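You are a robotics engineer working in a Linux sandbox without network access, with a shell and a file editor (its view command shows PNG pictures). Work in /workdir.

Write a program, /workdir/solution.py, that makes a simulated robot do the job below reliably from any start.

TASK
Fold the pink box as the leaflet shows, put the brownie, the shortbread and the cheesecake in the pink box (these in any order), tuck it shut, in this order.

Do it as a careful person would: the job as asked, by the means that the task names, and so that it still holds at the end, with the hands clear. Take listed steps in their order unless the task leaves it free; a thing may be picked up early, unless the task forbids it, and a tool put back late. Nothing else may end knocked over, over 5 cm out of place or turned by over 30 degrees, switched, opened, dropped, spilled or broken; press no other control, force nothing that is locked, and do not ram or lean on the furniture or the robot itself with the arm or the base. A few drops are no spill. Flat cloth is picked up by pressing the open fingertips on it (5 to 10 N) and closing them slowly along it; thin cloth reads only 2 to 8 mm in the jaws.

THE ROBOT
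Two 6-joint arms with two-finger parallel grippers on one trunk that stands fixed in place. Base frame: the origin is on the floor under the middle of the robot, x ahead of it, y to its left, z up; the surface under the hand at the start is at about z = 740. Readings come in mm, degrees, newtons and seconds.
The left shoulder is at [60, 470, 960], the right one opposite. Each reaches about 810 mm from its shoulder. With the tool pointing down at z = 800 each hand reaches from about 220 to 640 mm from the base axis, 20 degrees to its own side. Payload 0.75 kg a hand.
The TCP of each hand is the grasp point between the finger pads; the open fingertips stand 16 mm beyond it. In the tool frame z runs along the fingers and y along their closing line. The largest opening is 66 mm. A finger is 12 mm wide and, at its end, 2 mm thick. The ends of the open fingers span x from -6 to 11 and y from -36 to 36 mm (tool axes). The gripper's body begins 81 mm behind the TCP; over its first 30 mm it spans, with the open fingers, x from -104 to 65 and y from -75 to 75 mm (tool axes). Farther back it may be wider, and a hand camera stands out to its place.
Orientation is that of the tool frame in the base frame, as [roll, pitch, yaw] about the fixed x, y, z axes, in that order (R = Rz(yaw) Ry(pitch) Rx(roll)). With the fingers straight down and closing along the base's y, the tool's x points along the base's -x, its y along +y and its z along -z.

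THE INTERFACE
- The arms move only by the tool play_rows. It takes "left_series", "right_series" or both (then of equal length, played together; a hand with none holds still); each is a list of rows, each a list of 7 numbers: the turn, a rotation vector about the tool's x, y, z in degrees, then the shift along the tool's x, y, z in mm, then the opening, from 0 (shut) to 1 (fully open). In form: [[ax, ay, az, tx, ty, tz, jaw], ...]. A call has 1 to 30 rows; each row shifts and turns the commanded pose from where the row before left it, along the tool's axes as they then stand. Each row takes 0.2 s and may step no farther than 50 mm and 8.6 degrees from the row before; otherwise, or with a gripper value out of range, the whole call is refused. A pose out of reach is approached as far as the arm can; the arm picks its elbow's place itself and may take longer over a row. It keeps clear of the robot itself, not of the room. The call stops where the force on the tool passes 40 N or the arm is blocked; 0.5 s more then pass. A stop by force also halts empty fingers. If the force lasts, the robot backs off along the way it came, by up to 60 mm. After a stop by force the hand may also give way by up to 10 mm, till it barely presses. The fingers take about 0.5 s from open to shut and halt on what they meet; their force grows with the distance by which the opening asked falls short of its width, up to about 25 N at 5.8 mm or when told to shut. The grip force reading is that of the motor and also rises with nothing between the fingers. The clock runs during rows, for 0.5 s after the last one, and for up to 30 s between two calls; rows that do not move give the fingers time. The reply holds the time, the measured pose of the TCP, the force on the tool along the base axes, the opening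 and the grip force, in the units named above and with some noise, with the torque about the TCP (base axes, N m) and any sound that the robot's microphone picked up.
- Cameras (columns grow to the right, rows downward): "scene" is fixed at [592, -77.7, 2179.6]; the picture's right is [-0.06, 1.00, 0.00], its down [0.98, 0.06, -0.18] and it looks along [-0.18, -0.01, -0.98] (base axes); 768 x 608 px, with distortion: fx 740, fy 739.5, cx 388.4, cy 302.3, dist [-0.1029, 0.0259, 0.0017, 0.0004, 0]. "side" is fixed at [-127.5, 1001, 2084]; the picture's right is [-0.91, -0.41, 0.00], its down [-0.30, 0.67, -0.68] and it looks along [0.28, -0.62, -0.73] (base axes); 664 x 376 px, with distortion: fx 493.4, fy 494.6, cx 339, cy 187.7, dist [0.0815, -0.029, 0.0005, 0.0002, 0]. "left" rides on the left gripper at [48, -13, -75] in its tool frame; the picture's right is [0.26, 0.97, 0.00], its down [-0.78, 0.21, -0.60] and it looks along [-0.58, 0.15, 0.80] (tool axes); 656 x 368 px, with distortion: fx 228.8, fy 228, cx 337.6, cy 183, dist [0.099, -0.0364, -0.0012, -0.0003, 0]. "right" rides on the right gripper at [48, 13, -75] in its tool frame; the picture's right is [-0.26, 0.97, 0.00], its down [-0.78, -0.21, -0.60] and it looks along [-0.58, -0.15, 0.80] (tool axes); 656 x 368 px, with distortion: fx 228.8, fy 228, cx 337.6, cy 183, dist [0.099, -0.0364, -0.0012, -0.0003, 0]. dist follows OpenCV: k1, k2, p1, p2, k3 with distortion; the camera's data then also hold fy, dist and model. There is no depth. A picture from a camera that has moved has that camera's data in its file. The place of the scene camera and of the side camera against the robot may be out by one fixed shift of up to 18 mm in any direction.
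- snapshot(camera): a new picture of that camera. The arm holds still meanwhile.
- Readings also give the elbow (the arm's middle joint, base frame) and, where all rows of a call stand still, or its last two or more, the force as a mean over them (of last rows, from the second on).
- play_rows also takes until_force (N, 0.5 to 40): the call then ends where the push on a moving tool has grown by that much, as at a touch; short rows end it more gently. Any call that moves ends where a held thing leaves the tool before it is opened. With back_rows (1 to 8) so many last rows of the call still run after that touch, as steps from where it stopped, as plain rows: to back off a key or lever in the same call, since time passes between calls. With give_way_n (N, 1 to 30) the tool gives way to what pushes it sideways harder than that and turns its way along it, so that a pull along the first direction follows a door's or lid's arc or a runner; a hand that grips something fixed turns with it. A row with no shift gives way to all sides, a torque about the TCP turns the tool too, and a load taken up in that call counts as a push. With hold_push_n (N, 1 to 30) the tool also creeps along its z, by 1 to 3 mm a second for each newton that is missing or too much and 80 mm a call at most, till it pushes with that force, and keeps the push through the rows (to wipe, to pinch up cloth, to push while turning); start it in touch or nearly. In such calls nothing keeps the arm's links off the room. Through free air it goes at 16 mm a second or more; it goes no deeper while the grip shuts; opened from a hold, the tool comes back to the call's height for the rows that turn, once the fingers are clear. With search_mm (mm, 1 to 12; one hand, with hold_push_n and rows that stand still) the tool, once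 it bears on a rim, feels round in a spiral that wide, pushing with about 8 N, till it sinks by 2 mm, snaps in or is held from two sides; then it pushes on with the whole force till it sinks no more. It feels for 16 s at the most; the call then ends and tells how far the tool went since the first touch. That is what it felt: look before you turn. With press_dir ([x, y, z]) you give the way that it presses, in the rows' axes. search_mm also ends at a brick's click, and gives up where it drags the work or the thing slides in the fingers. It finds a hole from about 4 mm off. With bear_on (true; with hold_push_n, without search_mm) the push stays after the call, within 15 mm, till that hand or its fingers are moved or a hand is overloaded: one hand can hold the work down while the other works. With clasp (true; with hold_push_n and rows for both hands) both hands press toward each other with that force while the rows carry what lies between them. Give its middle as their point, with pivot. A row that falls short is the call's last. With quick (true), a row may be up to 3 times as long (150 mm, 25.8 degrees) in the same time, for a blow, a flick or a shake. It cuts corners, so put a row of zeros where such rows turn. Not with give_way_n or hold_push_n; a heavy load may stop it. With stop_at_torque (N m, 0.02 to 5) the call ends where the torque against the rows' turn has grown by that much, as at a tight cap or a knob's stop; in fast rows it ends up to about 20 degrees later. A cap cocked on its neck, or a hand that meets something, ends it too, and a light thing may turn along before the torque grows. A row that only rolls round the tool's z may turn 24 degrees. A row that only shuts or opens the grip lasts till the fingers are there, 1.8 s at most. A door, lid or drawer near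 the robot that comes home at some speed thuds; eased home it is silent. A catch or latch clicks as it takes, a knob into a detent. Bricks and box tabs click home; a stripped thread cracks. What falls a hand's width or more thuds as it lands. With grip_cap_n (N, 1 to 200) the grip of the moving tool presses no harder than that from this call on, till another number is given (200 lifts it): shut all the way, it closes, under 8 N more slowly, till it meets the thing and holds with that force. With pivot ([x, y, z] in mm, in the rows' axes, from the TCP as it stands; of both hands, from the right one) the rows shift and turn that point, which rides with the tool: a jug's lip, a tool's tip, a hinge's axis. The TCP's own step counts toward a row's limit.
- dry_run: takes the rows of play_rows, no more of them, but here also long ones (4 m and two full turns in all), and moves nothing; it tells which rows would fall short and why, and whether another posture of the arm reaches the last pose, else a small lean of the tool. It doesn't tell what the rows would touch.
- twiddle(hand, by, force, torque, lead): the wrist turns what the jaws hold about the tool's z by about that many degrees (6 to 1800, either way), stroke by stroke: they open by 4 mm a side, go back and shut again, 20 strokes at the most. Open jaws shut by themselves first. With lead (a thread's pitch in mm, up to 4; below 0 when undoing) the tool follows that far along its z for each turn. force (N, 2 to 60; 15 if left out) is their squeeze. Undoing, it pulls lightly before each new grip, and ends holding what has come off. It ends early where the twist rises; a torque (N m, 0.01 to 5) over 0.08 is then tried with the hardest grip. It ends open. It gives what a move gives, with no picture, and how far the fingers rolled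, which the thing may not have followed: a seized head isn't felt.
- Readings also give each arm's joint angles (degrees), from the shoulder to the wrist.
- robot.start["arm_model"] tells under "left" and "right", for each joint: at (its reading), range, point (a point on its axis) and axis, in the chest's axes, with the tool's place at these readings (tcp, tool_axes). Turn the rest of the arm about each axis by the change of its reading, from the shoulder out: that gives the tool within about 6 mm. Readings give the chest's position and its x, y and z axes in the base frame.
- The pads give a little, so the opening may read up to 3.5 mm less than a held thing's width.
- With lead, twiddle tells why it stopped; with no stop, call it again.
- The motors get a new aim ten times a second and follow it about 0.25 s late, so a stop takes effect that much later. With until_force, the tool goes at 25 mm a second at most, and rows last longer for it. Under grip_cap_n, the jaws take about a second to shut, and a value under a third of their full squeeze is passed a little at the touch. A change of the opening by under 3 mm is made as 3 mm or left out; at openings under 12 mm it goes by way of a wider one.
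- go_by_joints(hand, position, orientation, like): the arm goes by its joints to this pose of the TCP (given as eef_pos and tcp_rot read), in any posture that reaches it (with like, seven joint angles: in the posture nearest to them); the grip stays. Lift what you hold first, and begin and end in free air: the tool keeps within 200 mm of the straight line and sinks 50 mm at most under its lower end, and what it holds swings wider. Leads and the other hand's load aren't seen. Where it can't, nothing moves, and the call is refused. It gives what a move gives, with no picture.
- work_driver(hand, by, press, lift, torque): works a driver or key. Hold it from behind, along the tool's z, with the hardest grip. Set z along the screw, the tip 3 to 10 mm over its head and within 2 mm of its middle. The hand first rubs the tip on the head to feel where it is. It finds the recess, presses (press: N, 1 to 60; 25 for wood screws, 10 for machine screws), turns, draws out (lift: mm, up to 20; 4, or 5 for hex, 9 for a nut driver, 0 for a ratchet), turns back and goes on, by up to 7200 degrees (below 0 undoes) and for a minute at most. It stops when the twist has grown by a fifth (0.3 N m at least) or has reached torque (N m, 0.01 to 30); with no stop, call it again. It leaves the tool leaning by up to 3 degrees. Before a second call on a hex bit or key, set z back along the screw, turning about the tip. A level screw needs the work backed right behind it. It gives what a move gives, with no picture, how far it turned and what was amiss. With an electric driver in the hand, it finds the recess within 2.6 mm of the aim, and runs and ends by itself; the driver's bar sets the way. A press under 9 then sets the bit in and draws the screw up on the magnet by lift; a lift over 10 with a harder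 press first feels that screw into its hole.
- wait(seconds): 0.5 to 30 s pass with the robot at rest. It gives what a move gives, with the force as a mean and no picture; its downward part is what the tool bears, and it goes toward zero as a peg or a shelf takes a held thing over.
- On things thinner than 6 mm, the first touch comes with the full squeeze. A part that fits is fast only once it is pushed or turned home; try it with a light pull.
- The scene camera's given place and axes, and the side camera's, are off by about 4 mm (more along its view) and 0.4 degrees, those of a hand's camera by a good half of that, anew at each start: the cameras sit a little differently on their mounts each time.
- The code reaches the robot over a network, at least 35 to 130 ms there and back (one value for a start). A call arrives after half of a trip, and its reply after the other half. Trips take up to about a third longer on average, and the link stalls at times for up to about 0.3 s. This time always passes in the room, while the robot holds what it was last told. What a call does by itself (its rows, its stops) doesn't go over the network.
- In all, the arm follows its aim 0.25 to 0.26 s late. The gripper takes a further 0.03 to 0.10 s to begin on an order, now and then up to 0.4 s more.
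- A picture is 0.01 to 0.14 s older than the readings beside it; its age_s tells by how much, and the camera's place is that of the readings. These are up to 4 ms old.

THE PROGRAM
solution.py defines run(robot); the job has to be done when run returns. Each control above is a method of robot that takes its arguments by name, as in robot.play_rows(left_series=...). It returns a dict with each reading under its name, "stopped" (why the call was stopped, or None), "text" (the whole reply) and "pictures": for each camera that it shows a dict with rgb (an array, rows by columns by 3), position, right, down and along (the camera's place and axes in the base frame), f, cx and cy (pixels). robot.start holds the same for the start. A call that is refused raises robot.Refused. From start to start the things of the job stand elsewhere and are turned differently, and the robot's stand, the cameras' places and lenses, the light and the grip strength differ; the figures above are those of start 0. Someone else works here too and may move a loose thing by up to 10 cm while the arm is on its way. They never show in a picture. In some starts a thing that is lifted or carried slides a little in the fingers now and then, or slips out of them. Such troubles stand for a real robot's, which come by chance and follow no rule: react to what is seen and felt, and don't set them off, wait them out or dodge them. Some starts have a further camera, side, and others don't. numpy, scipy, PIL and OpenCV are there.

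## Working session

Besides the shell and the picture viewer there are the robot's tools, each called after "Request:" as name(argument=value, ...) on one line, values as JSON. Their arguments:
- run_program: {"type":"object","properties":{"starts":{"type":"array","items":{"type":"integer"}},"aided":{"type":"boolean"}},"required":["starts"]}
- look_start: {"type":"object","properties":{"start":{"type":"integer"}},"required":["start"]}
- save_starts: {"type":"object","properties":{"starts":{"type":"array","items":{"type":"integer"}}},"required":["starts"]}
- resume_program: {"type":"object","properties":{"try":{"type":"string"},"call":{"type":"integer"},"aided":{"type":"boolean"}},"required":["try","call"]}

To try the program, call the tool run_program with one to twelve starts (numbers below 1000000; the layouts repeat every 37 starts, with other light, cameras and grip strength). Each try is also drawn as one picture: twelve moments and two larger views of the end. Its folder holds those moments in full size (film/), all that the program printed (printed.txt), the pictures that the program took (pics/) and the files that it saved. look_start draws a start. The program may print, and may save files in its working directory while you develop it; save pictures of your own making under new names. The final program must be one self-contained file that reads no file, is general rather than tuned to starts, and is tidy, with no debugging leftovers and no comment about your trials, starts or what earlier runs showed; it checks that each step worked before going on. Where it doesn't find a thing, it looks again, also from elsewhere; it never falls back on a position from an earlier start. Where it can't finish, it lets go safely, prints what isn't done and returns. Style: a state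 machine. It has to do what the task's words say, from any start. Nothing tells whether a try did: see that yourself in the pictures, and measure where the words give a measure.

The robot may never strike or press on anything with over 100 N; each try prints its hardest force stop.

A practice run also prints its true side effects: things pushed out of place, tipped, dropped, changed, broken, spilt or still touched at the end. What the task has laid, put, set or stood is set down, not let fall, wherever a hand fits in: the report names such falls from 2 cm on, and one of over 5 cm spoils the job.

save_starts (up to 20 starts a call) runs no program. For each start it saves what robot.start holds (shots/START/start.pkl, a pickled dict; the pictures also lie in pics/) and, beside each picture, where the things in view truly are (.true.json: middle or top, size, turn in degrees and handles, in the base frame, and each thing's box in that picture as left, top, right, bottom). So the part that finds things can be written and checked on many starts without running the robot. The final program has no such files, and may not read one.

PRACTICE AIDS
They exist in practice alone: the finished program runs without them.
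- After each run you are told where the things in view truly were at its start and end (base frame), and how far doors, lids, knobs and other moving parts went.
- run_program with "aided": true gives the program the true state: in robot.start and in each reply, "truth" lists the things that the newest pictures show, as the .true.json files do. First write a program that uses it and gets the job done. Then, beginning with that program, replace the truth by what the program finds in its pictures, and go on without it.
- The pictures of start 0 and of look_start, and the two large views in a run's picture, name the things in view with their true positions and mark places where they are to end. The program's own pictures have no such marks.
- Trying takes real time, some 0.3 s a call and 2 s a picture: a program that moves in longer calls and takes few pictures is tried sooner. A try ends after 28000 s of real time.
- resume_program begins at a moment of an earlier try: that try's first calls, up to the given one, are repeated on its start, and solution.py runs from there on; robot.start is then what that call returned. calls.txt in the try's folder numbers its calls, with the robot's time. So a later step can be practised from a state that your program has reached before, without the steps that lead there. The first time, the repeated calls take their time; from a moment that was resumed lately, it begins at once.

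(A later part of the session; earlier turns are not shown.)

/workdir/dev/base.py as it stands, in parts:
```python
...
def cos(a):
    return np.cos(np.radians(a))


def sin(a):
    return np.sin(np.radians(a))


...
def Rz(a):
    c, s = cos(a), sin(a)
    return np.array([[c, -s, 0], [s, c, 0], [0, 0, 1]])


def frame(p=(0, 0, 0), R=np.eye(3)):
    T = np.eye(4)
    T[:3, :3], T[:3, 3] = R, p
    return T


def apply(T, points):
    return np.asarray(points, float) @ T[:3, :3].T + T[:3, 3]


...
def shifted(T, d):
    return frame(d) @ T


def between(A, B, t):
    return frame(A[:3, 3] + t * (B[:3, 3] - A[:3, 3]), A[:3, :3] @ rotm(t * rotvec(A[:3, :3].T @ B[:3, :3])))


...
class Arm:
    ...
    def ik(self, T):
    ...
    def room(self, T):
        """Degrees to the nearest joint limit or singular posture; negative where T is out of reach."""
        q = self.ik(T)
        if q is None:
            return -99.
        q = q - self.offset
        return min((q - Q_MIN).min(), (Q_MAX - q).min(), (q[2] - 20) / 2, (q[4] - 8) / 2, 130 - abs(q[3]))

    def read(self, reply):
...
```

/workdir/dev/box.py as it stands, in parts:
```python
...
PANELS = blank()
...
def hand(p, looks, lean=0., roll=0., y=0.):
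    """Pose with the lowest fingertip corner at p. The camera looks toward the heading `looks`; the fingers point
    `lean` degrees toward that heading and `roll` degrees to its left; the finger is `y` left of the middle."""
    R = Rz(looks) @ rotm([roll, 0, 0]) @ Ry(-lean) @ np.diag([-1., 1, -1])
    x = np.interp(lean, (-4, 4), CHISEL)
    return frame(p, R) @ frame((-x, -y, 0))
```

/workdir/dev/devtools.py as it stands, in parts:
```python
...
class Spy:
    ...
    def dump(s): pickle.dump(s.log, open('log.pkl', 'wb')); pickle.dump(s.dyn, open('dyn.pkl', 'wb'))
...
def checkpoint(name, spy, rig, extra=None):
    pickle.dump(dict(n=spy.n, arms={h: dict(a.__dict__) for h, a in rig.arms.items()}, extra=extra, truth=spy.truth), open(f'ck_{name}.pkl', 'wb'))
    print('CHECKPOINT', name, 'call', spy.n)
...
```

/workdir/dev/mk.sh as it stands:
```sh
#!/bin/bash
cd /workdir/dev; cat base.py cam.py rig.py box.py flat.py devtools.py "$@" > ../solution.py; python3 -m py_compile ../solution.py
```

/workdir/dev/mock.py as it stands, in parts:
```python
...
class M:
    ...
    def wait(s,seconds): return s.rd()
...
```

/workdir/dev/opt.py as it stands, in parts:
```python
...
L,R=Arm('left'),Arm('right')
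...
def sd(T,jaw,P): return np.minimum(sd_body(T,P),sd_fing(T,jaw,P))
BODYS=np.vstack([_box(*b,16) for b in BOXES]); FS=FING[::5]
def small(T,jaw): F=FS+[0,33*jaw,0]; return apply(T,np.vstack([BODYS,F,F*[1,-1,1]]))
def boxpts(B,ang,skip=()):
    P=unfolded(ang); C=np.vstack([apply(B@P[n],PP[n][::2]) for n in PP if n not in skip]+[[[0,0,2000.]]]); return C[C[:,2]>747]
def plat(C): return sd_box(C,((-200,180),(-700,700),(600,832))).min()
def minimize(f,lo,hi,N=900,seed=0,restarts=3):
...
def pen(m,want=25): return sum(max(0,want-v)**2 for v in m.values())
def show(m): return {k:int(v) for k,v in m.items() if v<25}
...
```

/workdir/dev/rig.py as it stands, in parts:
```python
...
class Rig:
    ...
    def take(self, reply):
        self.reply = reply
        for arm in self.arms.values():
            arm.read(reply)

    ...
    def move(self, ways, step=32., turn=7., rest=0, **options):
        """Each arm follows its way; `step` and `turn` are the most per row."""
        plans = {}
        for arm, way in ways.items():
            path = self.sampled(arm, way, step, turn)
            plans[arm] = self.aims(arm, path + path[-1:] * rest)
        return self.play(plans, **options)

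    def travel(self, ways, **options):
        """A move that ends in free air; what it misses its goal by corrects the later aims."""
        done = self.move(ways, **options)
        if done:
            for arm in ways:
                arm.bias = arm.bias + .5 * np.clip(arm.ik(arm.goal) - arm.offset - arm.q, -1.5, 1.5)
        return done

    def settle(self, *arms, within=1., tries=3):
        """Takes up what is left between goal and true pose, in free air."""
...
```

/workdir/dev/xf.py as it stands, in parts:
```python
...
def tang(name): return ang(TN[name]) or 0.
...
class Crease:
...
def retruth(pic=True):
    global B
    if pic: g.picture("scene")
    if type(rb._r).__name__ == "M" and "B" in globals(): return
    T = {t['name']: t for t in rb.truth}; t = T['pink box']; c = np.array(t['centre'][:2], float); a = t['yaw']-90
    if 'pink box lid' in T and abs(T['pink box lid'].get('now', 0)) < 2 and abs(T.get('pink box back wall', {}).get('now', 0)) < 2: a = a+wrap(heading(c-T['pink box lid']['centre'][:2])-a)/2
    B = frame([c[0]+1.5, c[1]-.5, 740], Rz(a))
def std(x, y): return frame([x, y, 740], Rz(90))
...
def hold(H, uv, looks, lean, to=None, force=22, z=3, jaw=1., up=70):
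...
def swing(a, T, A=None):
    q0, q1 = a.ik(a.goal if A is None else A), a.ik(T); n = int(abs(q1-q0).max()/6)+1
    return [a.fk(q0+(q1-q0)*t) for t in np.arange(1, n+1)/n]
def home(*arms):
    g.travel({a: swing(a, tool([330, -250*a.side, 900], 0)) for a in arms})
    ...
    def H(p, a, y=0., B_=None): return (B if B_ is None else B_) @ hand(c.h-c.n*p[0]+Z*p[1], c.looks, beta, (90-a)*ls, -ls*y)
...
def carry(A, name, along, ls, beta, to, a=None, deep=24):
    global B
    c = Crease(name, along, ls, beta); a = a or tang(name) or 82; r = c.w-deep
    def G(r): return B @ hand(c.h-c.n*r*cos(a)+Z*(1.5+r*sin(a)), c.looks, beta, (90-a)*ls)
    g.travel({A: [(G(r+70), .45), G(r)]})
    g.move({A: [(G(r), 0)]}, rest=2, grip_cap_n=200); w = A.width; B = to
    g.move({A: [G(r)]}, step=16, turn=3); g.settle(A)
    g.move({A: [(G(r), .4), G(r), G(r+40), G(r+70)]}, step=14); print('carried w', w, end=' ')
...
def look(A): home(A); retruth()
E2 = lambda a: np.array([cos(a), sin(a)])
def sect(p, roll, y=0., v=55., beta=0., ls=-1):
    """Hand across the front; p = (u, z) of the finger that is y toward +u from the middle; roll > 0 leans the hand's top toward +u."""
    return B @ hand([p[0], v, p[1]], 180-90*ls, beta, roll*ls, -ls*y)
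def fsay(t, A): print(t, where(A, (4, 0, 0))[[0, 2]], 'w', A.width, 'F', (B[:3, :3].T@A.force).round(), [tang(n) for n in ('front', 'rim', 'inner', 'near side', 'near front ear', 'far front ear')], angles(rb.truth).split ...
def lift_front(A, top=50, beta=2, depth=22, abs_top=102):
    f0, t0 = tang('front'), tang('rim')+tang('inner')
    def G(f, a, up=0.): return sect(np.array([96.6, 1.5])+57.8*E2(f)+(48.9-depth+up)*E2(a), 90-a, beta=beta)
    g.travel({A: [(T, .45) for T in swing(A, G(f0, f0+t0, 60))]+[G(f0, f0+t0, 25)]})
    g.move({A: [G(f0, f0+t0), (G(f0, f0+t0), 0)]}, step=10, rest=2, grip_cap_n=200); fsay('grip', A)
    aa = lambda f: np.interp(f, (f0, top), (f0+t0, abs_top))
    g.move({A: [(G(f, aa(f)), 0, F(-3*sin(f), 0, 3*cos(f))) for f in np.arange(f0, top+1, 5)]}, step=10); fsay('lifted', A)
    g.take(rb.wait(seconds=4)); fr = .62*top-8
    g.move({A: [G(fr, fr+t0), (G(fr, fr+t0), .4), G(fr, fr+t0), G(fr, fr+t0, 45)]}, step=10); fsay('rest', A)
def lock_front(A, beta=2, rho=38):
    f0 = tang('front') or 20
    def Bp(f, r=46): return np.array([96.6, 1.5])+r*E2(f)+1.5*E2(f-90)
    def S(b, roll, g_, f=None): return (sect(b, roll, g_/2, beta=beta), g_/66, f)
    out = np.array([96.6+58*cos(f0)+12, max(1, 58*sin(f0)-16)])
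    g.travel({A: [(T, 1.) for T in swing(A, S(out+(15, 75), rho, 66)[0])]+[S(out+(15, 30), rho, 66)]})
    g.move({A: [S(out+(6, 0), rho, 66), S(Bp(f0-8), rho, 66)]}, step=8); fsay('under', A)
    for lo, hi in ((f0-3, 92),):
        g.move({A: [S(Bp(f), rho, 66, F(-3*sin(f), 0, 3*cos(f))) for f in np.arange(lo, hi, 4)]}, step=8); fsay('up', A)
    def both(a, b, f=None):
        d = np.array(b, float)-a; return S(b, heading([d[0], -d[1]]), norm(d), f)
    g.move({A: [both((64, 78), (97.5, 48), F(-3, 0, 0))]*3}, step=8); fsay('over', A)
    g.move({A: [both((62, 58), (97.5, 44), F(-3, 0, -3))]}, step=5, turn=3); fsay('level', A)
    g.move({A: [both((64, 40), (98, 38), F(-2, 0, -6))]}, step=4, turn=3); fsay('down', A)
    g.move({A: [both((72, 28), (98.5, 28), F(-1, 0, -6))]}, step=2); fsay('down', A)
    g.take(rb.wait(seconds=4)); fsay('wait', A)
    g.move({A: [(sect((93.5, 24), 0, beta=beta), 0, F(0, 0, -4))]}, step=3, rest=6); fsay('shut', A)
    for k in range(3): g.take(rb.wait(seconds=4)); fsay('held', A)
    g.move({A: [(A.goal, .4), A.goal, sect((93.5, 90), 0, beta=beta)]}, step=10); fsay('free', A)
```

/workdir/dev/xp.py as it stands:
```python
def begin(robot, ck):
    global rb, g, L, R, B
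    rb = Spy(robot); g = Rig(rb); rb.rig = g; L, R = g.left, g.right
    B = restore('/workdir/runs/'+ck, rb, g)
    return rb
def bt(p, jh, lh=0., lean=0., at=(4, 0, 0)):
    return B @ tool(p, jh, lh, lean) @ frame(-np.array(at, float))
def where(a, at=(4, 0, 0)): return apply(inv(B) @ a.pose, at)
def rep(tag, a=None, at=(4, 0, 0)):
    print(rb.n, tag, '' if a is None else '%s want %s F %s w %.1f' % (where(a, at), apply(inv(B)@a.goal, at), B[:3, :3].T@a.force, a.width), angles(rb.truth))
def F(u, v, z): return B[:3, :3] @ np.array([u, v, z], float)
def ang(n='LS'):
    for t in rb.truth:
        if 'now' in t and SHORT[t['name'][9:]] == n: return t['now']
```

```bash
cd /workdir; cat > dev/s8.py <<'E'
exec(open('/workdir/dev/opt.py').read())
B=frame([385,-90,740],Rz(90))
for ls,lv,beta in ((-1,55,2),(-1,65,10),(-1,68,18),(1,55,-15)):
    TL=B@hand([93.5,lv,26],180-90*ls,beta,0); 
    out=[]
    for v in (-30,-50,-65):
        for lk in (-30,-6,20,45,70):
            for ln in (10,24,35):
                T=B@hand([93,v,56],lk,ln)
                if R.room(T)<5: continue
                out.append((round(min(sd(TL,.15,small(T,0)).min(),sd(TL,.15,small(shifted(T,[0,0,20]),0)).min())),v,lk,ln,round(R.room(T))))
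    print(ls,lv,beta,round(L.room(TL)),sorted(out)[::-1][:10])
E
python3 dev/s8.py
```

```text
-1 55 2 20 [(-4, -65, 20, 35, 14), (-9, -50, 20, 35, 17), (-12, -65, 20, 24, 12), (-13, -65, -6, 35, 15), (-15, -50, -6, 35, 14), (-16, -65, -30, 10, 9), (-17, -50, 20, 24, 15), (-18, -30, 20, 35, 20), (-19, -30, 45, 35, 7), (-19, -65, -6, 10, 8)]
-1 65 10 24 [(10, -65, 20, 35, 14), (0, -50, 20, 35, 17), (-7, -30, 45, 35, 7), (-7, -65, 20, 24, 12), (-12, -50, 20, 24, 15), (-13, -30, 20, 35, 20), (-14, -50, -6, 35, 14), (-14, -65, -6, 35, 15), (-15, -30, 45, 24, 9), (-15, -30, -6, 35, 13)]
-1 68 18 22 [(16, -65, 20, 35, 14), (11, -50, 20, 35, 17), (0, -30, 20, 35, 20), (0, -65, 20, 24, 12), (-2, -30, 45, 35, 7), (-2, -50, 20, 24, 15), (-8, -30, 20, 24, 19), (-14, -30, 45, 24, 9), (-14, -30, -6, 35, 13), (-14, -50, -6, 35, 14)]
1 55 -15 23 [(30, -30, 45, 35, 7), (22, -65, 20, 35, 14), (15, -30, 45, 24, 9), (15, -50, 20, 35, 17), (10, -30, 20, 35, 20), (10, -65, 20, 24, 12), (2, -30, 20, 24, 19), (2, -50, 20, 24, 15), (0, -65, -6, 35, 15), (-1, -65, -6, 10, 8)]
```

```bash
cd /workdir; cat > dev/s8.py <<'E'
exec(open('/workdir/dev/opt.py').read())
A={'far side':80,'near side':80,**{n:78 for n in PANELS if 'ear' in n}}
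def steps(B,v,beta,ls):
    S=lambda u,z,ro,g: (B@hand([u,v,z],180-90*ls,beta,ro*ls,-ls*g/2),g/66)
    return [S(160,30,17,0),S(128,72,-12,0),S(170,3,38,66),S(97,48,38,66),S(97,46,0,36),S(97,90,0,20),S(97,24,0,10)]
for ls in (-1,1):
  for ymax in (-130,-90):
    def f(x):
        u,v,lk,ln,lv,beta,bx,pv,plk,pln=x; B=frame([bx,ymax,740],Rz(90)); TH=B@hand([u,v,3],lk,ln); j=.4; st=steps(B,lv,beta,ls); TP=B@hand([94,pv,56],plk,pln)
        m={'roomH':min(R.room(TH),R.room(shifted(TH,[0,0,70])),R.room(TP))*3,'roomF':min(L.room(T) for T,_ in st)*3}
        if min(m.values())>0:
            CH=small(TH,j); m['Hbox']=sd(TH,j,boxpts(B,A)).min()+5; m['Htab']=apply(TH,BODYS)[:,2].min()-740; m['plat']=min(plat(CH),*[plat(small(T,k)) for T,k in st]); m['hh']=min(sd(TH,j,small(T,k)).min() for T,k in st)-5
            m['hp']=min(sd(*st[-1],small(shifted(TP,[0,0,d]),0)).min() for d in (0,20)); m['Lside']=sd(*st[-1],boxpts(B,A,[n for n in PANELS if 'ear' in n])).min()+12
        return pen(m)+(3000 if len(m)<3 else 0)+.02*beta**2+2*max(0,-u-10)+.5*abs(v-lv)+.01*plk**2,m
    s,x,m=minimize(f,[-60,-65,-90,0,-30,-30,340,-70,-40,0],[20,65,40,43,70,30,430,0,40,40],3000,restarts=3)
    print(ls,ymax,'cost %.0f'%s,'u v lk ln | lv beta bx | pv plk pln',x,show(m),flush=True)
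E
time python3 dev/s8.py
```

```text
-1 -130 cost 170 u v lk ln | lv beta bx | pv plk pln [-43. -14.  -5.  22.  70.  -2. 369. -70.  40.  40.] {'Hbox': 24, 'hh': 22, 'hp': 18}
-1 -90 cost 187 u v lk ln | lv beta bx | pv plk pln [-40. -43. -90.   2.  70.  -1. 360. -70.  37.  40.] {'roomH': 24, 'roomF': 24, 'hh': 22, 'hp': 18}
1 -130 cost 71 u v lk ln | lv beta bx | pv plk pln [ -7. -53. -90.   4.  70.   2. 383. -70.  28.  38.] {'roomF': 24, 'hh': 24}
1 -90 cost 100 u v lk ln | lv beta bx | pv plk pln [-10. -54. -90.   1.  66.  -5. 414. -60.  22.  40.] {'roomH': 23, 'roomF': 19, 'hh': 24, 'hp': 24}
real	1m18.018s
user	1m16.744s
sys	0m0.070s
```

```bash
cd /workdir; python3 - <<'E'
s=open('dev/xf.py').read()
s=s.replace("def sect(p, roll, y=0., v=55., beta=0., ls=-1):","def sect(p, roll, y=0., v=62., beta=0., ls=1):")
s=s.replace("def lift_front(A, top=50, beta=2,","def lift_front(A, top=50, beta=-8,").replace("def lock_front(A, beta=2,","def lock_front(A, beta=-8,")
i=s.index("    g.take(rb.wait(seconds=4)); fsay('wait', A)")
s=s[:i]+'''    g.move({A: [(sect((93.5, 26), 0, beta=beta), 0, F(0, 0, -2))]}, step=3, rest=6); fsay('shut', A)
def press_rim(A, H, beta=-8):
    P = lambda z: B@hand([88, -60, z], 22, 38)
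    g.move({H: [H.goal, shifted(H.goal, [0, 0, 10]), shifted(H.goal, [0, 0, 80]), (P(85), 0), P(68)]}); fsay('above', A)
    g.move({H: [P(58), (P(54), 0, (0, 0, -10))]}, step=3, rest=3); fsay('press', H); fsay('', A)
    g.move({H: [(P(52), 0, (0, 0, -22))]}, step=3, rest=8); fsay('press', H); fsay('', A)
    g.move({A: [(A.goal, 0)]}, rest=6, grip_cap_n=6); fsay('light', A)
    g.take(rb.wait(seconds=4)); fsay('held', H)
    g.move({A: [(A.goal, .4), A.goal]}, rest=3); fsay('open', A)
    g.move({H: [P(56), P(64), P(100)]}, step=8); fsay('off', H)
    g.move({A: [sect((93.5, 90), 0, beta=beta)]}, step=10); fsay('free', A)
'''
open('dev/xf.py','w').write(s)
E
cat > dev/f10.py <<'E'
def run(robot):
    global B
    begin(robot, '046_start23/ck_c.pkl')
    retruth()
    hold(R, (-10, -54), -90, 4, force=20, jaw=.4)
    lift_front(L)
    lock_front(L)
    checkpoint('l', rb, g, B)
    press_rim(L, R)
    home(L); look(R); rep('end')
    checkpoint('a', rb, g, B); rb.dump()
E
dev/mk.sh xp.py xf.py f10.py; python3 dev/mock.py
```

```text
Traceback (most recent call last):
  File "/workdir/dev/mock.py", line 30, in <module>
    with contextlib.redirect_stdout(f): runpy.run_path('/workdir/solution.py')['run'](M())
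                                        ~~~~~~~~~~~~~~~~~~~~~~~~~~~~~~~~~~~~~~~~~~~~~^^^^^
  File "/workdir/solution.py", line 702, in run
    lock_front(L)
    ~~~~~~~~~~^^^
  File "/workdir/solution.py", line 675, in lock_front
    g.travel({A: [(T, 1.) for T in swing(A, S(out+(15, 75), rho, 66)[0])]+[S(out+(15, 30), rho, 66)]})
    ~~~~~~~~^^^^^^^^^^^^^^^^^^^^^^^^^^^^^^^^^^^^^^^^^^^^^^^^^^^^^^^^^^^^^^^^^^^^^^^^^^^^^^^^^^^^^^^^^^
  File "/workdir/solution.py", line 302, in travel
    done = self.move(ways, **options)
  File "/workdir/solution.py", line 297, in move
    plans[arm] = self.aims(arm, path + path[-1:] * rest)
                 ~~~~~~~~~^^^^^^^^^^^^^^^^^^^^^^^^^^^^^^
  File "/workdir/solution.py", line 242, in aims
    raise Trouble('the %s arm cannot reach %s' % (arm.name, np.round(T[:3, 3])))
<run_path>.Trouble: the left arm cannot reach [317.  55. 840.]
```

```bash
cd /workdir; cat > /tmp/t.py <<'E'
exec(open('/workdir/dev/opt.py').read())
np.set_printoptions(precision=0,suppress=True,linewidth=200)
B=frame([385,-90,740],Rz(90))
for ls,v,beta in ((1,62,-8),(1,62,2),(-1,62,2)):
    S=lambda u,z,ro,g: B@hand([u,v,z],180-90*ls,beta,ro*ls,-ls*g/2)
    for a in ((177,82,38,66),(177,40,38,66),(170,3,38,66),(97,48,38,66),(97,24,0,10)): print(ls,beta,a,L.ik(S(*a)),round(L.room(S(*a))))
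E
python3 /tmp/t.py
```

```text
1 -8 (177, 82, 38, 66) [ 50.  19. 117.  62.  19. 177.] -2
1 -8 (177, 40, 38, 66) [ 50.  25. 117.  83.  17. 155.] 4
1 -8 (170, 3, 38, 66) [ 50.  31. 116. 100.  17. 138.] 4
1 -8 (97, 48, 38, 66) [  57.   32.  101.   53.   16. -168.] 4
1 -8 (97, 24, 0, 10) [  63.   47.   71.   -8.   58. -112.] 23
1 2 (177, 82, 38, 66) [ 46.  21. 112.  58.  32. 179.] -4
1 2 (177, 40, 38, 66) [ 46.  27. 113.  68.  29. 167.] 8
1 2 (170, 3, 38, 66) [ 47.  33. 112.  77.  27. 158.] 10
1 2 (97, 48, 38, 66) [  54.   34.   97.   54.   29. -171.] 4
1 2 (97, 24, 0, 10) [  61.   49.   66.    2.   65. -120.] 21
-1 2 (177, 82, 38, 66) [ 46.  21. 112.  58.  28.  -1.] 10
-1 2 (177, 40, 38, 66) [ 46.  27. 113.  70.  25. -15.] 9
-1 2 (170, 3, 38, 66) [ 47.  33. 112.  81.  23. -26.] 8
-1 2 (97, 48, 38, 66) [54. 34. 97. 53. 25. 10.] 8
-1 2 (97, 24, 0, 10) [61. 49. 66. -2. 63. 62.] 21
```

```bash
cd /workdir; python3 - <<'E'
s=open('dev/xf.py').read()
s=s.replace("def sect(p, roll, y=0., v=62., beta=0., ls=1):","def sect(p, roll, y=0., v=68., beta=0., ls=-1):")
s=s.replace("def lift_front(A, top=50, beta=-8,","def lift_front(A, top=50, beta=8,").replace("def lock_front(A, beta=-8,","def lock_front(A, beta=10,").replace("def press_rim(A, H, beta=-8)","def press_rim(A, H, beta=10)").replace("B@hand([88, -60, z], 22, 38)","B@hand([88, -70, z], 32, 40)")
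open('dev/xf.py','w').write(s)
E
sed -i 's/hold(R, (-10, -54), -90, 4, force=20, jaw=.4)/hold(R, (-39, -30), -6, 24, force=20, jaw=.5)/' dev/f10.py
dev/mk.sh xp.py xf.py f10.py; python3 dev/mock.py; cat > /tmp/t.py <<'E'
exec(open('/workdir/dev/opt.py').read())
B=frame([385,-90,740],Rz(90))
TL=B@hand([93.5,68,26],270,10,0); P=lambda z: B@hand([88,-70,z],32,40); H=B@hand([-39,-30,83],-6,24)
print([round(sd(TL,.15,small(between(H,P(85),t),0)).min()) for t in np.arange(0,1.01,.2)],[round(sd(TL,.15,small(P(z),0)).min()) for z in (68,54,100)],R.room(P(54)))
E
python3 /tmp/t.py
```

```text
mock ok

[50, 42, 37, 32, 30, 33] [28, 21, 29] 6.435275798364799
```

Request:
resume_program(try="046_start23", call=221, aided=true)

```text
start 23: the program ran to its end; ended at 634 s after 28 calls; force stops 0; side effects: none; picture: runs/047_start23/film.png
truly, at the start (base frame, mm): pink box middle [396.0, -62.0, 741.0], turned 178.0 degrees; brownie middle [436.0, 206.0, 751.0], turned -148.0 degrees; pink box inside top [396.0, -64.0, 743.0], turned 178.0 degrees; shortbread middle [308.0, 267.0, 749.0], turned -5.0 degrees; cheesecake middle [529.0, 270.0, 751.0], turned 179.0 degrees; pink box right side middle [279.0, -57.0, 741.0], turned to 0.0 degrees (shut 90.0, open 0.0); pink box front wall middle [401.0, 60.0, 741.0], turned to -0.0 degrees (shut 90.0, open 0.0); pink box back wall middle [391.0, -184.0, 741.0], turned to -0.0 degrees (shut 90.0, open 0.0); pink box right front ear middle [284.0, 65.0, 741.0], turned to -0.0 degrees (shut 90.0, open 0.0); pink box right back ear middle [274.0, -179.0, 741.0], turned to 0.0 degrees (shut 90.0, open 0.0); pink box wall top middle [402.0, 89.0, 741.0], turned to -0.0 degrees (shut 90.0, open 0.0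); pink box left side middle [513.0, -67.0, 741.0], turned to 0.0 degrees (shut 90.0, open 0.0); pink box inner wall middle [404.0, 117.0, 741.0], turned to 0.0 degrees (shut 90.0, open 0.0); pink box left front ear middle [518.0, 55.0, 741.0], turned to -0.0 degrees (shut 90.0, open 0.0); pink box left back ear middle [508.0, -189.0, 741.0], turned to 0.0 degrees (shut 90.0, open 0.0); pink box lid middle [386.0, -301.0, 741.0], turned to 0.0 degrees (shut 90.0, open 0.0)
truly, at the end (base frame, mm): pink box middle [389.0, -84.0, 741.0], turned -174.0 degrees; brownie middle [436.0, 206.0, 751.0], turned -148.0 degrees; pink box inside top [389.0, -85.0, 743.0], turned -174.0 degrees; shortbread middle [308.0, 267.0, 749.0], turned -5.0 degrees; cheesecake middle [529.0, 270.0, 751.0], turned 179.0 degrees; pink box right back ear middle [332.0, -188.0, 770.0], turned to 79.3 degrees (shut 90.0, open 0.0); pink box back wall middle [401.0, -205.0, 741.0], turned to -0.0 degrees (shut 90.0, open 0.0); pink box right lid wing middle [307.0, -336.0, 742.0], turned to 0.5 degrees (shut 90.0, open 0.0); pink box lid middle [413.0, -322.0, 741.0], turned to 0.0 degrees (shut 90.0, open 0.0); pink box left back ear middle [469.0, -182.0, 770.0], turned to 64.4 degrees (shut 90.0, open 0.0); pink box right side middle [295.0, -93.0, 767.0], turned to 82.6 degrees (shut 90.0, open 0.0); pink box wall top middle [376.0, 46.0, 784.0], turned to 19.9 degrees (shut 90.0, open 0.0); pink box inner wall middle [378.0, 27.0, 802.0], turned to 73.5 degrees (shut 90.0, open 0.0); pink box left lid wing middle [520.0, -314.0, 742.0], turned to 0.6 degrees (shut 90.0, open 0.0); pink box front wall middle [378.0, 29.0, 761.0], turned to 50.7 degrees (shut 90.0, open 0.0); pink box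 lid flap middle [425.0, -433.0, 742.0], turned to 0.1 degrees (shut 90.0, open 0.0)
truly, parts that move: pink box right side turns from 90 (shut) to 0 (open) degrees: 0 at the start, 0 to 87.1 on the way, 82.6 at the end; pink box front wall turns from 90 (shut) to 0 (open) degrees: -0 at the start, -0.2 to 90.8 on the way, 50.7 at the end; pink box back wall turns from 90 (shut) to 0 (open) degrees: -0 at the start, -0.6 to 0.6 on the way, -0 at the end; pink box right front ear turns from 90 (shut) to 0 (open) degrees: -0 at the start, -0 to 100.8 on the way, 82.4 at the end; pink box right back ear turns from 90 (shut) to 0 (open) degrees: 0 at the start, 0 to 79.8 on the way, 79.3 at the end; pink box wall top turns from 90 (shut) to 0 (open) degrees: -0 at the start, -0 to 38.7 on the way, 19.9 at the end; pink box left side turns from 90 (shut) to 0 (open) degrees: 0 at the start, 0 to 87.1 on the way, 82.2 at the end; pink box inner wall turns from 90 (shut) to 0 (open) degrees: 0 at the start, 0 to 125.2 on the way, 73.5 at the end
grip [163.4  30.1] w 1.9 F [5. 3. 2.] [0.4, 12.3, 60.8, 80.9, 81.9, 77.0]  [383, -89, 741] y-179 t0;
lifted [130.9  71.6] w 1.8 F [10.  3. -2.] [46.0, 12.3, 44.3, 80.9, 81.8, 78.3]  [383, -89, 741] y-179 t0;
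rest [142.8  92.9] w 26.9 F [ 1.  0. -4.] [23.3, 13.1, 60.4, 80.9, 81.8, 77.5]  [383, -89, 741] y-179 t0;
under [118.7  33.1] w 65.9 F [5. 1. 2.] [23.3, 13.1, 60.4, 80.8, 100.8, 77.5]  [383, -89, 741] y-179 t0;
up [76.7 68.4] w 65.9 F [8. 1. 3.] [86.9, 13.1, 60.3, 79.7, 88.9, 88.8]  [383, -89, 741] y-179 t0;
over [84.3 59.5] w 45.6 F [-3. -3. -2.] [86.1, 13.0, 60.2, 79.2, 88.7, 88.6]  [383, -90, 741] y-178 t0;
level [80.1 53.8] w 39.8 F [7. 2. 5.] [90.8, 12.7, 77.4, 79.2, 92.1, 92.2]  [383, -90, 741] y-178 t0;
down [79.2 51.9] w 34.7 F [14.  6. 20.] [90.8, 13.1, 91.2, 79.9, 91.7, 91.7]  [383, -90, 741] y-178 t0;
down [80.4 48.3] w 31.7 F [ 9.  4. 24.] [90.7, 13.6, 101.1, 81.3, 91.3, 91.3]  [383, -90, 741] y-178 t0;
shut [85.6 47.4] w 22.6 F [-2.  0. 14.] [89.8, 14.6, 110.6, 82.8, 89.9, 89.9]  [383, -90, 741] y-178 t0;
CHECKPOINT l call 238
above [87.7 47.5] w 15.8 F [ 0.  1. 16.] [90.5, 20.1, 117.8, 84.6, 90.7, 90.7]  [384, -91, 741] y-178 t0;
press [90.1 59.5] w 0.0 F [-2.  0. 14.] [90.5, 26.4, 124.9, 86.2, 90.0, 90.0]  [384, -92, 741] y-178 t0;
 [89.4 47.2] w 11.5 F [ 4.  2. 17.] [90.5, 26.4, 124.9, 86.2, 90.0, 90.0]  [384, -92, 741] y-178 t0;
press [89.6 58.2] w 0.0 F [-1. -3. 22.] [90.5, 34.5, 125.2, 86.9, 89.9, 89.9]  [384, -92, 741] y-178 t0;
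 [90.4 47.1] w 9.9 F [ 4.  4. 16.] [90.5, 34.5, 125.2, 86.9, 89.9, 89.9]  [384, -92, 741] y-178 t0;
light [90.3 46.7] w 11.0 F [ 4.  2. 12.] [90.3, 36.6, 123.2, 87.0, 89.9, 89.9]  [384, -92, 742] y-178 t0;
held [80.1 35.7] w 0.0 F [-2. -0. 11.] [90.4, 38.7, 123.3, 87.1, 89.9, 89.9]  [386, -91, 741] y-178 t0;
open [90.5 46.2] w 25.9 F [2. 1. 0.] [89.2, 31.9, 117.2, 86.9, 89.5, 89.5]  [387, -85, 742] y-178 t0;
off [90.6 96.2] w 0.0 F [-0.  0. -3.] [86.2, 26.5, 104.2, 86.2, 89.1, 89.1]  [392, -82, 741] y-174 t0;
free [98.9 84.9] w 25.9 F [-0.  1. -4.] [50.8, 19.9, 73.6, 82.7, 82.5, 81.1]  [389, -84, 741] y-174 t0;
249 end  FW=51 WT=20 IW=74 RS=83 lb=64 rb=79 LW=1 | [389, -84, 741] y-174 t0
CHECKPOINT a call 249
```

```bash
cd /workdir; cat >> dev/xf.py <<'E'
def raise_front(A, beta=2, rho=40, top=112, v=55.):
    w0, i0 = tang('rim'), tang('inner'); phi = 90-rho
    def on(f, w, i, r): return np.array([96.6, 1.5])+51.1*E2(f)+6.7*E2(f+w)+r*E2(f+w+i)+1.5*E2(f+w+i-90)
    def S(b, f=None): return (sect(b, rho, 33, v=v, beta=beta), 1., f)
    def tip(f):
        k = np.interp(f, (0, 10), (0, 5)); w, i = w0+k, i0+k; a = f+w+i
        if a < phi: e = on(f, w, i, 50); return e-min(14, (e[1]-.5)/sin(phi))*E2(phi)
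        return on(f, w, i, np.interp(a, (phi, 90+w+i), (36, 16)))
    T = lambda a, n: F(-n*sin(a), 0, n*cos(a))
    e = on(0, w0, i0, 52)
    g.travel({A: [(P, 1.) for P in swing(A, S((e[0]+8, 60))[0])]+[S((e[0]+8, 15))]})
    g.move({A: [S((e[0]+8, 1)), S((e[0]+4, .5), (0, 0, -1.5)), S(tip(0)+(-2, 0), (0, 0, -1))]}, step=4); fsay('under', A)
    for lo, hi in ((3, 30), (30, 60), (60, 91)):
        g.move({A: [S(tip(f), T(f+w0+i0, 2)) for f in np.arange(lo, hi, 3)]}, step=8); fsay('up', A)
    for lo, hi in ((w0+10, 60), (60, top-i0)):
        g.move({A: [S(on(90, w, i0+3, 16), T(90+w+i0, 5)+F(-2*sin(w), 0, 0)) for w in np.arange(lo, hi, 5)]}, step=8, rest=2); fsay('over', A)
    g.take(rb.wait(seconds=8)); fsay('held', A)
    g.move({A: [S(on(90, 60, i0, 16)), S(on(70, 50, i0, 16)), S(on(45, 50, i0, 16)+(8, 0))]}, step=8); fsay('back', A)
E
python3 - <<'E'
s=open('/workdir/dev/xf.py').read()
s=s.replace("g.travel({A: [(T, 1.) for T in swing(A, S(out+(15, 75), rho, 66)[0])]+[S(out+(15, 30), rho, 66)]})","g.travel({A: [S(out+(15, 15), rho, 66)]})")
open('/workdir/dev/xf.py','w').write(s)
E
cat > dev/f10.py <<'E'
def run(robot):
    global B
    begin(robot, '045_start23/ck_a.pkl')
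    retruth()
    carry(R, 'near side', 0, -1, 0, std(385, -110)); look(R); rep('carried')
    checkpoint('c', rb, g, B)
    hold(R, (-45, -30), -6, 26, force=20, jaw=.5)
    checkpoint('h', rb, g, B)
    raise_front(L)
    checkpoint('r', rb, g, B)
    lock_front(L)
    checkpoint('l', rb, g, B)
    g.take(rb.wait(seconds=5)); fsay('wait', L); rb.dump()
E
dev/mk.sh xp.py xf.py f10.py; python3 dev/mock.py; cat > /tmp/t.py <<'E'
exec(open('/workdir/dev/opt.py').read())
B=frame([385,-110,740],Rz(90)); H=B@hand([-45,-30,3],-6,26)
S=lambda u,z,ro,g,v=55,beta=2: B@hand([u,v,z],270,beta,-ro,g/2)
print([(round(sd(H,.5,small(S(*a),a[3]/66)).min()),round(L.room(S(*a)))) for a in ((215,60,40,66),(205,1,40,66),(90,74,40,66),(74,52,40,66),(97,44,0,36,68,10))],R.room(H))
E
python3 /tmp/t.py
```

```text
mock ok

[(161, 10), (164, 9), (58, 10), (50, 9), (41, 19)] 10.953826532762095
```

Request:
resume_program(try="045_start23", call=202, aided=true)

```text
start 23: the program ran to its end; ended at 590 s after 31 calls; force stops 0; side effects: treat box is still touched; treat box front is still touched; treat box roll is still touched; treat box inner is still touched; picture: runs/048_start23/film.png
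truly, at the start (base frame, mm): pink box middle [396.0, -62.0, 741.0], turned 178.0 degrees; brownie middle [436.0, 206.0, 751.0], turned -148.0 degrees; pink box inside top [396.0, -64.0, 743.0], turned 178.0 degrees; shortbread middle [308.0, 267.0, 749.0], turned -5.0 degrees; cheesecake middle [529.0, 270.0, 751.0], turned 179.0 degrees; pink box right side middle [279.0, -57.0, 741.0], turned to 0.0 degrees (shut 90.0, open 0.0); pink box front wall middle [401.0, 60.0, 741.0], turned to -0.0 degrees (shut 90.0, open 0.0); pink box back wall middle [391.0, -184.0, 741.0], turned to -0.0 degrees (shut 90.0, open 0.0); pink box right front ear middle [284.0, 65.0, 741.0], turned to -0.0 degrees (shut 90.0, open 0.0); pink box right back ear middle [274.0, -179.0, 741.0], turned to 0.0 degrees (shut 90.0, open 0.0); pink box wall top middle [402.0, 89.0, 741.0], turned to -0.0 degrees (shut 90.0, open 0.0); pink box left side middle [513.0, -67.0, 741.0], turned to 0.0 degrees (shut 90.0, open 0.0); pink box inner wall middle [404.0, 117.0, 741.0], turned to 0.0 degrees (shut 90.0, open 0.0); pink box left front ear middle [518.0, 55.0, 741.0], turned to -0.0 degrees (shut 90.0, open 0.0); pink box left back ear middle [508.0, -189.0, 741.0], turned to 0.0 degrees (shut 90.0, open 0.0); pink box lid middle [386.0, -301.0, 741.0], turned to 0.0 degrees (shut 90.0, open 0.0)
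truly, at the end (base frame, mm): pink box middle [390.0, -110.0, 741.0], turned -179.0 degrees; brownie middle [436.0, 206.0, 751.0], turned -148.0 degrees; pink box inside top [390.0, -111.0, 743.0], turned -179.0 degrees; shortbread middle [308.0, 267.0, 749.0], turned -5.0 degrees; cheesecake middle [529.0, 270.0, 751.0], turned 179.0 degrees; pink box right front ear middle [322.0, -15.0, 771.0], turned to 85.4 degrees (shut 90.0, open 0.0); pink box inner wall middle [389.0, -24.0, 799.0], turned to 60.1 degrees (shut 90.0, open 0.0); pink box wall top middle [388.0, 2.0, 793.0], turned to 41.2 degrees (shut 90.0, open 0.0); pink box left back ear middle [461.0, -214.0, 771.0], turned to 64.4 degrees (shut 90.0, open 0.0); pink box front wall middle [388.0, -5.0, 766.0], turned to 71.2 degrees (shut 90.0, open 0.0); pink box left side middle [485.0, -108.0, 767.0], turned to 80.7 degrees (shut 90.0, open 0.0); pink box back wall middle [391.0, -232.0, 742.0], turned to 0.1 degrees (shut 90.0, open 0.0); pink box right side middle [294.0, -111.0, 767.0], turned to 80.7 degrees (shut 90.0, open 0.0); pink box right back ear middle [323.0, -209.0, 771.0], turned to 79.7 degrees (shut 90.0, open 0.0); pink box left front ear middle [455.0, -13.0, 771.0], turned to 85.4 degrees (shut 90.0, open 0.0); pink box lid middle [393.0, -349.0, 742.0], turned to -0.1 degrees (shut 90.0, open 0.0)
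truly, parts that move: pink box right side turns from 90 (shut) to 0 (open) degrees: 0 at the start, 0 to 82.8 on the way, 80.7 at the end; pink box front wall turns from 90 (shut) to 0 (open) degrees: -0 at the start, -0 to 94 on the way, 71.2 at the end; pink box back wall turns from 90 (shut) to 0 (open) degrees: -0 at the start, -0 to 0.1 on the way, 0.1 at the end; pink box right front ear turns from 90 (shut) to 0 (open) degrees: -0 at the start, -0 to 116.7 on the way, 85.4 at the end; pink box right back ear turns from 90 (shut) to 0 (open) degrees: 0 at the start, 0 to 79.8 on the way, 79.7 at the end; pink box wall top turns from 90 (shut) to 0 (open) degrees: -0 at the start, -0 to 60.7 on the way, 41.2 at the end; pink box left side turns from 90 (shut) to 0 (open) degrees: 0 at the start, 0 to 83.1 on the way, 80.7 at the end; pink box inner wall turns from 90 (shut) to 0 (open) degrees: 0 at the start, 0 to 60.1 on the way, 60.1 at the end
carried w 1.8 212 carried  WT=9 IW=10 LS=82 RS=81 lb=64 rb=80 rf=82 LW=1 RW=1 | [386, -111, 741] y-180 t0
CHECKPOINT c call 212
CHECKPOINT h call 215
under [179.6  22.4] w 65.8 F [10.  3.  9.] [0.1, 8.8, 9.5, 80.9, 82.1, 77.3]  [388, -109, 741] y-180 t0;
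up [152.8  71.7] w 65.9 F [ 2. -0. -6.] [17.7, 18.3, 17.4, 80.9, 82.1, 77.3]  [388, -109, 741] y-180 t0;
up [112.3  97.6] w 65.9 F [7. 4. 2.] [45.5, 24.4, 23.4, 80.9, 82.1, 78.3]  [389, -109, 741] y-180 t0;
up [69.4 96.2] w 65.6 F [7. 2. 4.] [85.8, 18.0, 16.9, 79.8, 88.6, 88.5]  [389, -109, 741] y-180 t0;
over [52.9 88.2] w 65.3 F [7. 2. 8.] [93.6, 37.1, 23.2, 79.5, 110.5, 107.3]  [389, -108, 741] y-180 t0;
over [49.4 83.4] w 64.6 F [13.  5. 24.] [94.0, 49.2, 25.3, 79.4, 114.7, 111.1]  [389, -109, 741] y-180 t0;
held [49.7 80.3] w 64.3 F [ 6.  4. 20.] [92.8, 60.7, 23.3, 82.8, 116.7, 114.4]  [389, -109, 741] y-180 t0;
back [117.3  77.3] w 65.8 F [-7. -4. -2.] [52.9, 33.0, 12.0, 82.6, 82.4, 81.6]  [389, -109, 741] y-180 t0;
CHECKPOINT r call 224
under [108.7  53.3] w 65.8 F [5. 3. 2.] [52.4, 32.9, 12.0, 82.6, 82.4, 81.4]  [390, -109, 741] y-180 t0;
up [74.8 68.9] w 65.9 F [8. 3. 3.] [90.1, 31.9, 12.0, 80.9, 93.2, 93.7]  [390, -109, 741] y-180 t0;
over [77.5 73.2] w 55.8 F [-3. -3.  2.] [90.7, 25.1, 10.9, 80.3, 93.3, 93.6]  [390, -110, 741] y-179 t0;
level [72.2 65.9] w 55.8 F [ 5.  3. 13.] [89.9, 37.9, 18.6, 80.3, 94.4, 94.8]  [390, -110, 741] y-179 t0;
down [74.4 56.3] w 55.4 F [ 5.  2. 18.] [85.0, 43.4, 39.1, 80.3, 88.5, 88.5]  [390, -110, 741] y-179 t0;
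down [74.4 55.2] w 55.0 F [ 7.  4. 24.] [85.0, 43.3, 41.9, 80.4, 88.5, 88.5]  [390, -110, 741] y-179 t0;
shut [86.3 52.3] w 54.2 F [ 0.  1. 19.] [72.2, 43.5, 56.3, 80.6, 85.6, 85.6]  [390, -110, 741] y-179 t0;
CHECKPOINT l call 232
wait [87.4 51.8] w 54.1 F [ 2.  2. 20.] [71.2, 41.2, 60.1, 80.7, 85.4, 85.4]  [390, -110, 741] y-179 t0;
```

```bash
cd /workdir; cat > dev/f10.py <<'E'
def run(robot):
    global B
    begin(robot, '047_start23/ck_l.pkl')
    A = L; beta = 10
    def S(b, roll, g_, f=None): return (sect(b, roll, g_/2, beta=beta), g_/66, f)
    g.move({A: [S((98.5, 28), 0, 27, F(-1, 0, -6))]}, step=4, rest=3); fsay('down', A)
    g.take(rb.wait(seconds=5)); fsay('wait', A)
    g.move({A: [(sect((93.5, 30), 0, beta=beta), 0, F(0, 0, -4))]}, step=3, rest=6); fsay('shut', A)
    for k in range(6):
        g.take(rb.wait(seconds=4)); fsay('held', A)
        if A.width < 8.3: break
    checkpoint('p', rb, g, B)
    for k in range(3):
        g.move({A: [(sect((93.5, where(A)[2]), 0, beta=beta), 0, F(0, 0, -24))]}, step=4, rest=15); fsay('drag', A)
    for k in range(3):
        g.move({A: [(sect((93.5, max(8, where(A)[2])), 0, beta=beta), 0, F(0, 0, -24))]}, step=4, rest=6, grip_cap_n=14); fsay('drag light', A)
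    rb.dump()
E
dev/mk.sh xp.py xf.py f10.py; python3 dev/mock.py
```

```text
mock ok
```

Request:
resume_program(try="047_start23", call=238, aided=true)

```text
start 23: the program ran to its end; ended at 636 s after 10 calls; force stops 0; side effects: treat box is still touched; treat box front is still touched; treat box inner is still touched; picture: runs/049_start23/film.png
truly, at the start (base frame, mm): pink box middle [396.0, -62.0, 741.0], turned 178.0 degrees; brownie middle [436.0, 206.0, 751.0], turned -148.0 degrees; pink box inside top [396.0, -64.0, 743.0], turned 178.0 degrees; shortbread middle [308.0, 267.0, 749.0], turned -5.0 degrees; cheesecake middle [529.0, 270.0, 751.0], turned 179.0 degrees; pink box right side middle [279.0, -57.0, 741.0], turned to 0.0 degrees (shut 90.0, open 0.0); pink box front wall middle [401.0, 60.0, 741.0], turned to -0.0 degrees (shut 90.0, open 0.0); pink box back wall middle [391.0, -184.0, 741.0], turned to -0.0 degrees (shut 90.0, open 0.0); pink box right front ear middle [284.0, 65.0, 741.0], turned to -0.0 degrees (shut 90.0, open 0.0); pink box right back ear middle [274.0, -179.0, 741.0], turned to 0.0 degrees (shut 90.0, open 0.0); pink box wall top middle [402.0, 89.0, 741.0], turned to -0.0 degrees (shut 90.0, open 0.0); pink box left side middle [513.0, -67.0, 741.0], turned to 0.0 degrees (shut 90.0, open 0.0); pink box inner wall middle [404.0, 117.0, 741.0], turned to 0.0 degrees (shut 90.0, open 0.0); pink box left front ear middle [518.0, 55.0, 741.0], turned to -0.0 degrees (shut 90.0, open 0.0); pink box left back ear middle [508.0, -189.0, 741.0], turned to 0.0 degrees (shut 90.0, open 0.0); pink box lid middle [386.0, -301.0, 741.0], turned to 0.0 degrees (shut 90.0, open 0.0)
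truly, at the end (base frame, mm): pink box middle [383.0, -89.0, 741.0], turned -178.0 degrees; brownie middle [436.0, 206.0, 751.0], turned -148.0 degrees; pink box inside top [383.0, -91.0, 743.0], turned -178.0 degrees; shortbread middle [308.0, 267.0, 749.0], turned -5.0 degrees; cheesecake middle [529.0, 270.0, 751.0], turned 179.0 degrees; pink box right front ear middle [317.0, 2.0, 768.0], turned to 90.0 degrees (shut 90.0, open 0.0); pink box wall top middle [380.0, 4.0, 794.0], turned to 60.9 degrees (shut 90.0, open 0.0); pink box inner wall middle [381.0, 1.0, 771.0], turned to 118.6 degrees (shut 90.0, open 0.0); pink box front wall middle [380.0, 7.0, 767.0], turned to 90.5 degrees (shut 90.0, open 0.0); pink box left side middle [476.0, -86.0, 767.0], turned to 88.0 degrees (shut 90.0, open 0.0); pink box left back ear middle [453.0, -193.0, 768.0], turned to 64.4 degrees (shut 90.0, open 0.0); pink box back wall middle [387.0, -211.0, 741.0], turned to 0.1 degrees (shut 90.0, open 0.0); pink box right side middle [291.0, -92.0, 767.0], turned to 88.0 degrees (shut 90.0, open 0.0); pink box right back ear middle [322.0, -190.0, 768.0], turned to 79.5 degrees (shut 90.0, open 0.0); pink box left front ear middle [444.0, 6.0, 768.0], turned to 90.0 degrees (shut 90.0, open 0.0); pink box lid middle [391.0, -328.0, 742.0], turned to -0.1 degrees (shut 90.0, open 0.0)
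truly, parts that move: pink box right side turns from 90 (shut) to 0 (open) degrees: 0 at the start, 0 to 88 on the way, 88 at the end; pink box front wall turns from 90 (shut) to 0 (open) degrees: -0 at the start, -0 to 90.8 on the way, 90.5 at the end; pink box back wall turns from 90 (shut) to 0 (open) degrees: -0 at the start, -0 to 0.1 on the way, 0.1 at the end; pink box right front ear turns from 90 (shut) to 0 (open) degrees: -0 at the start, -0 to 100.8 on the way, 90 at the end; pink box right back ear turns from 90 (shut) to 0 (open) degrees: 0 at the start, 0 to 79.6 on the way, 79.5 at the end; pink box wall top turns from 90 (shut) to 0 (open) degrees: -0 at the start, -0 to 60.9 on the way, 60.9 at the end; pink box left side turns from 90 (shut) to 0 (open) degrees: 0 at the start, 0 to 88 on the way, 88 at the end; pink box inner wall turns from 90 (shut) to 0 (open) degrees: 0 at the start, 0 to 123.7 on the way, 118.6 at the end
down [83.3 34.8] w 28.5 F [ 6.  1. 13.] [89.5, 25.2, 113.1, 84.5, 89.8, 89.8]  [383, -90, 741] y-178 t0;
wait [83.6 30.7] w 26.6 F [ 1. -1.  8.] [90.5, 28.6, 116.2, 85.7, 90.9, 90.9]  [383, -90, 741] y-178 t0;
shut [91.6 30.6] w 10.1 F [-5. -2.  1.] [90.5, 50.0, 123.7, 87.3, 89.9, 89.9]  [383, -90, 741] y-178 t0;
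held [92.8 30. ] w 7.8 F [-6. -2.  2.] [90.5, 58.3, 121.1, 87.7, 90.0, 90.0]  [383, -90, 741] y-178 t0;
CHECKPOINT p call 242
drag [93.1 29.8] w 8.0 F [-12.  -5.  19.] [90.5, 59.6, 119.9, 87.9, 90.0, 90.0]  [383, -90, 741] y-178 t0;
drag [93.3 29.9] w 8.0 F [-8. -4. 19.] [90.5, 59.8, 119.7, 87.9, 90.0, 90.0]  [383, -90, 741] y-178 t0;
drag [93.4 29.9] w 8.0 F [-8. -5. 19.] [90.5, 59.9, 119.6, 87.9, 90.0, 90.0]  [383, -89, 741] y-178 t0;
drag light [93.6 29.7] w 8.3 F [-10.  -5.  18.] [90.5, 60.6, 118.9, 88.0, 90.0, 90.0]  [383, -89, 741] y-178 t0;
drag light [93.6 29.6] w 8.3 F [-6. -2. 17.] [90.5, 60.8, 118.7, 88.0, 90.0, 90.0]  [383, -89, 741] y-178 t0;
drag light [93.7 29.5] w 8.3 F [-5. -3. 18.] [90.5, 60.9, 118.6, 88.0, 90.0, 90.0]  [383, -89, 741] y-178 t0;
```

```bash
cd /workdir; cat > dev/f10.py <<'E'
def run(robot):
    global B
    begin(robot, '049_start23/ck_p.pkl')
    A = L; H = R
    P = lambda z: B@hand([92, -70, z], 32, 40)
    g.move({H: [H.goal, shifted(H.goal, [0, 0, 10]), shifted(H.goal, [0, 0, 80]), (P(85), 0), P(68)]}); g.settle(H); fsay('above', H)
    g.move({H: [P(58), (P(55), 0, (0, 0, -10))]}, step=3, rest=3); fsay('press', H)
    g.move({A: [(A.goal, 0)]}, rest=6, grip_cap_n=6); fsay('light', A)
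    g.move({H: [(P(53), 0, (0, 0, -22))]}, step=3, rest=8); fsay('press', H)
    for k in range(2): g.take(rb.wait(seconds=4)); fsay('held', H)
    checkpoint('q', rb, g, B)
    g.move({A: [(A.goal, 14/66)]}, rest=6); fsay('open', A)
    g.move({A: [(A.goal, 0)]}, rest=10, grip_cap_n=200); fsay('shut', A)
    g.move({A: [(A.goal, .4), A.goal]}, rest=3); fsay('open', A)
    g.move({H: [P(56), P(64), P(100)]}, step=8); fsay('off', H)
    g.move({A: [sect((93.5, 90), 0, beta=10)]}, step=10); fsay('free', A)
    home(L); look(R); checkpoint('a', rb, g, B); rb.dump()
E
dev/mk.sh xp.py xf.py f10.py; python3 dev/mock.py
```

```text
mock ok
```

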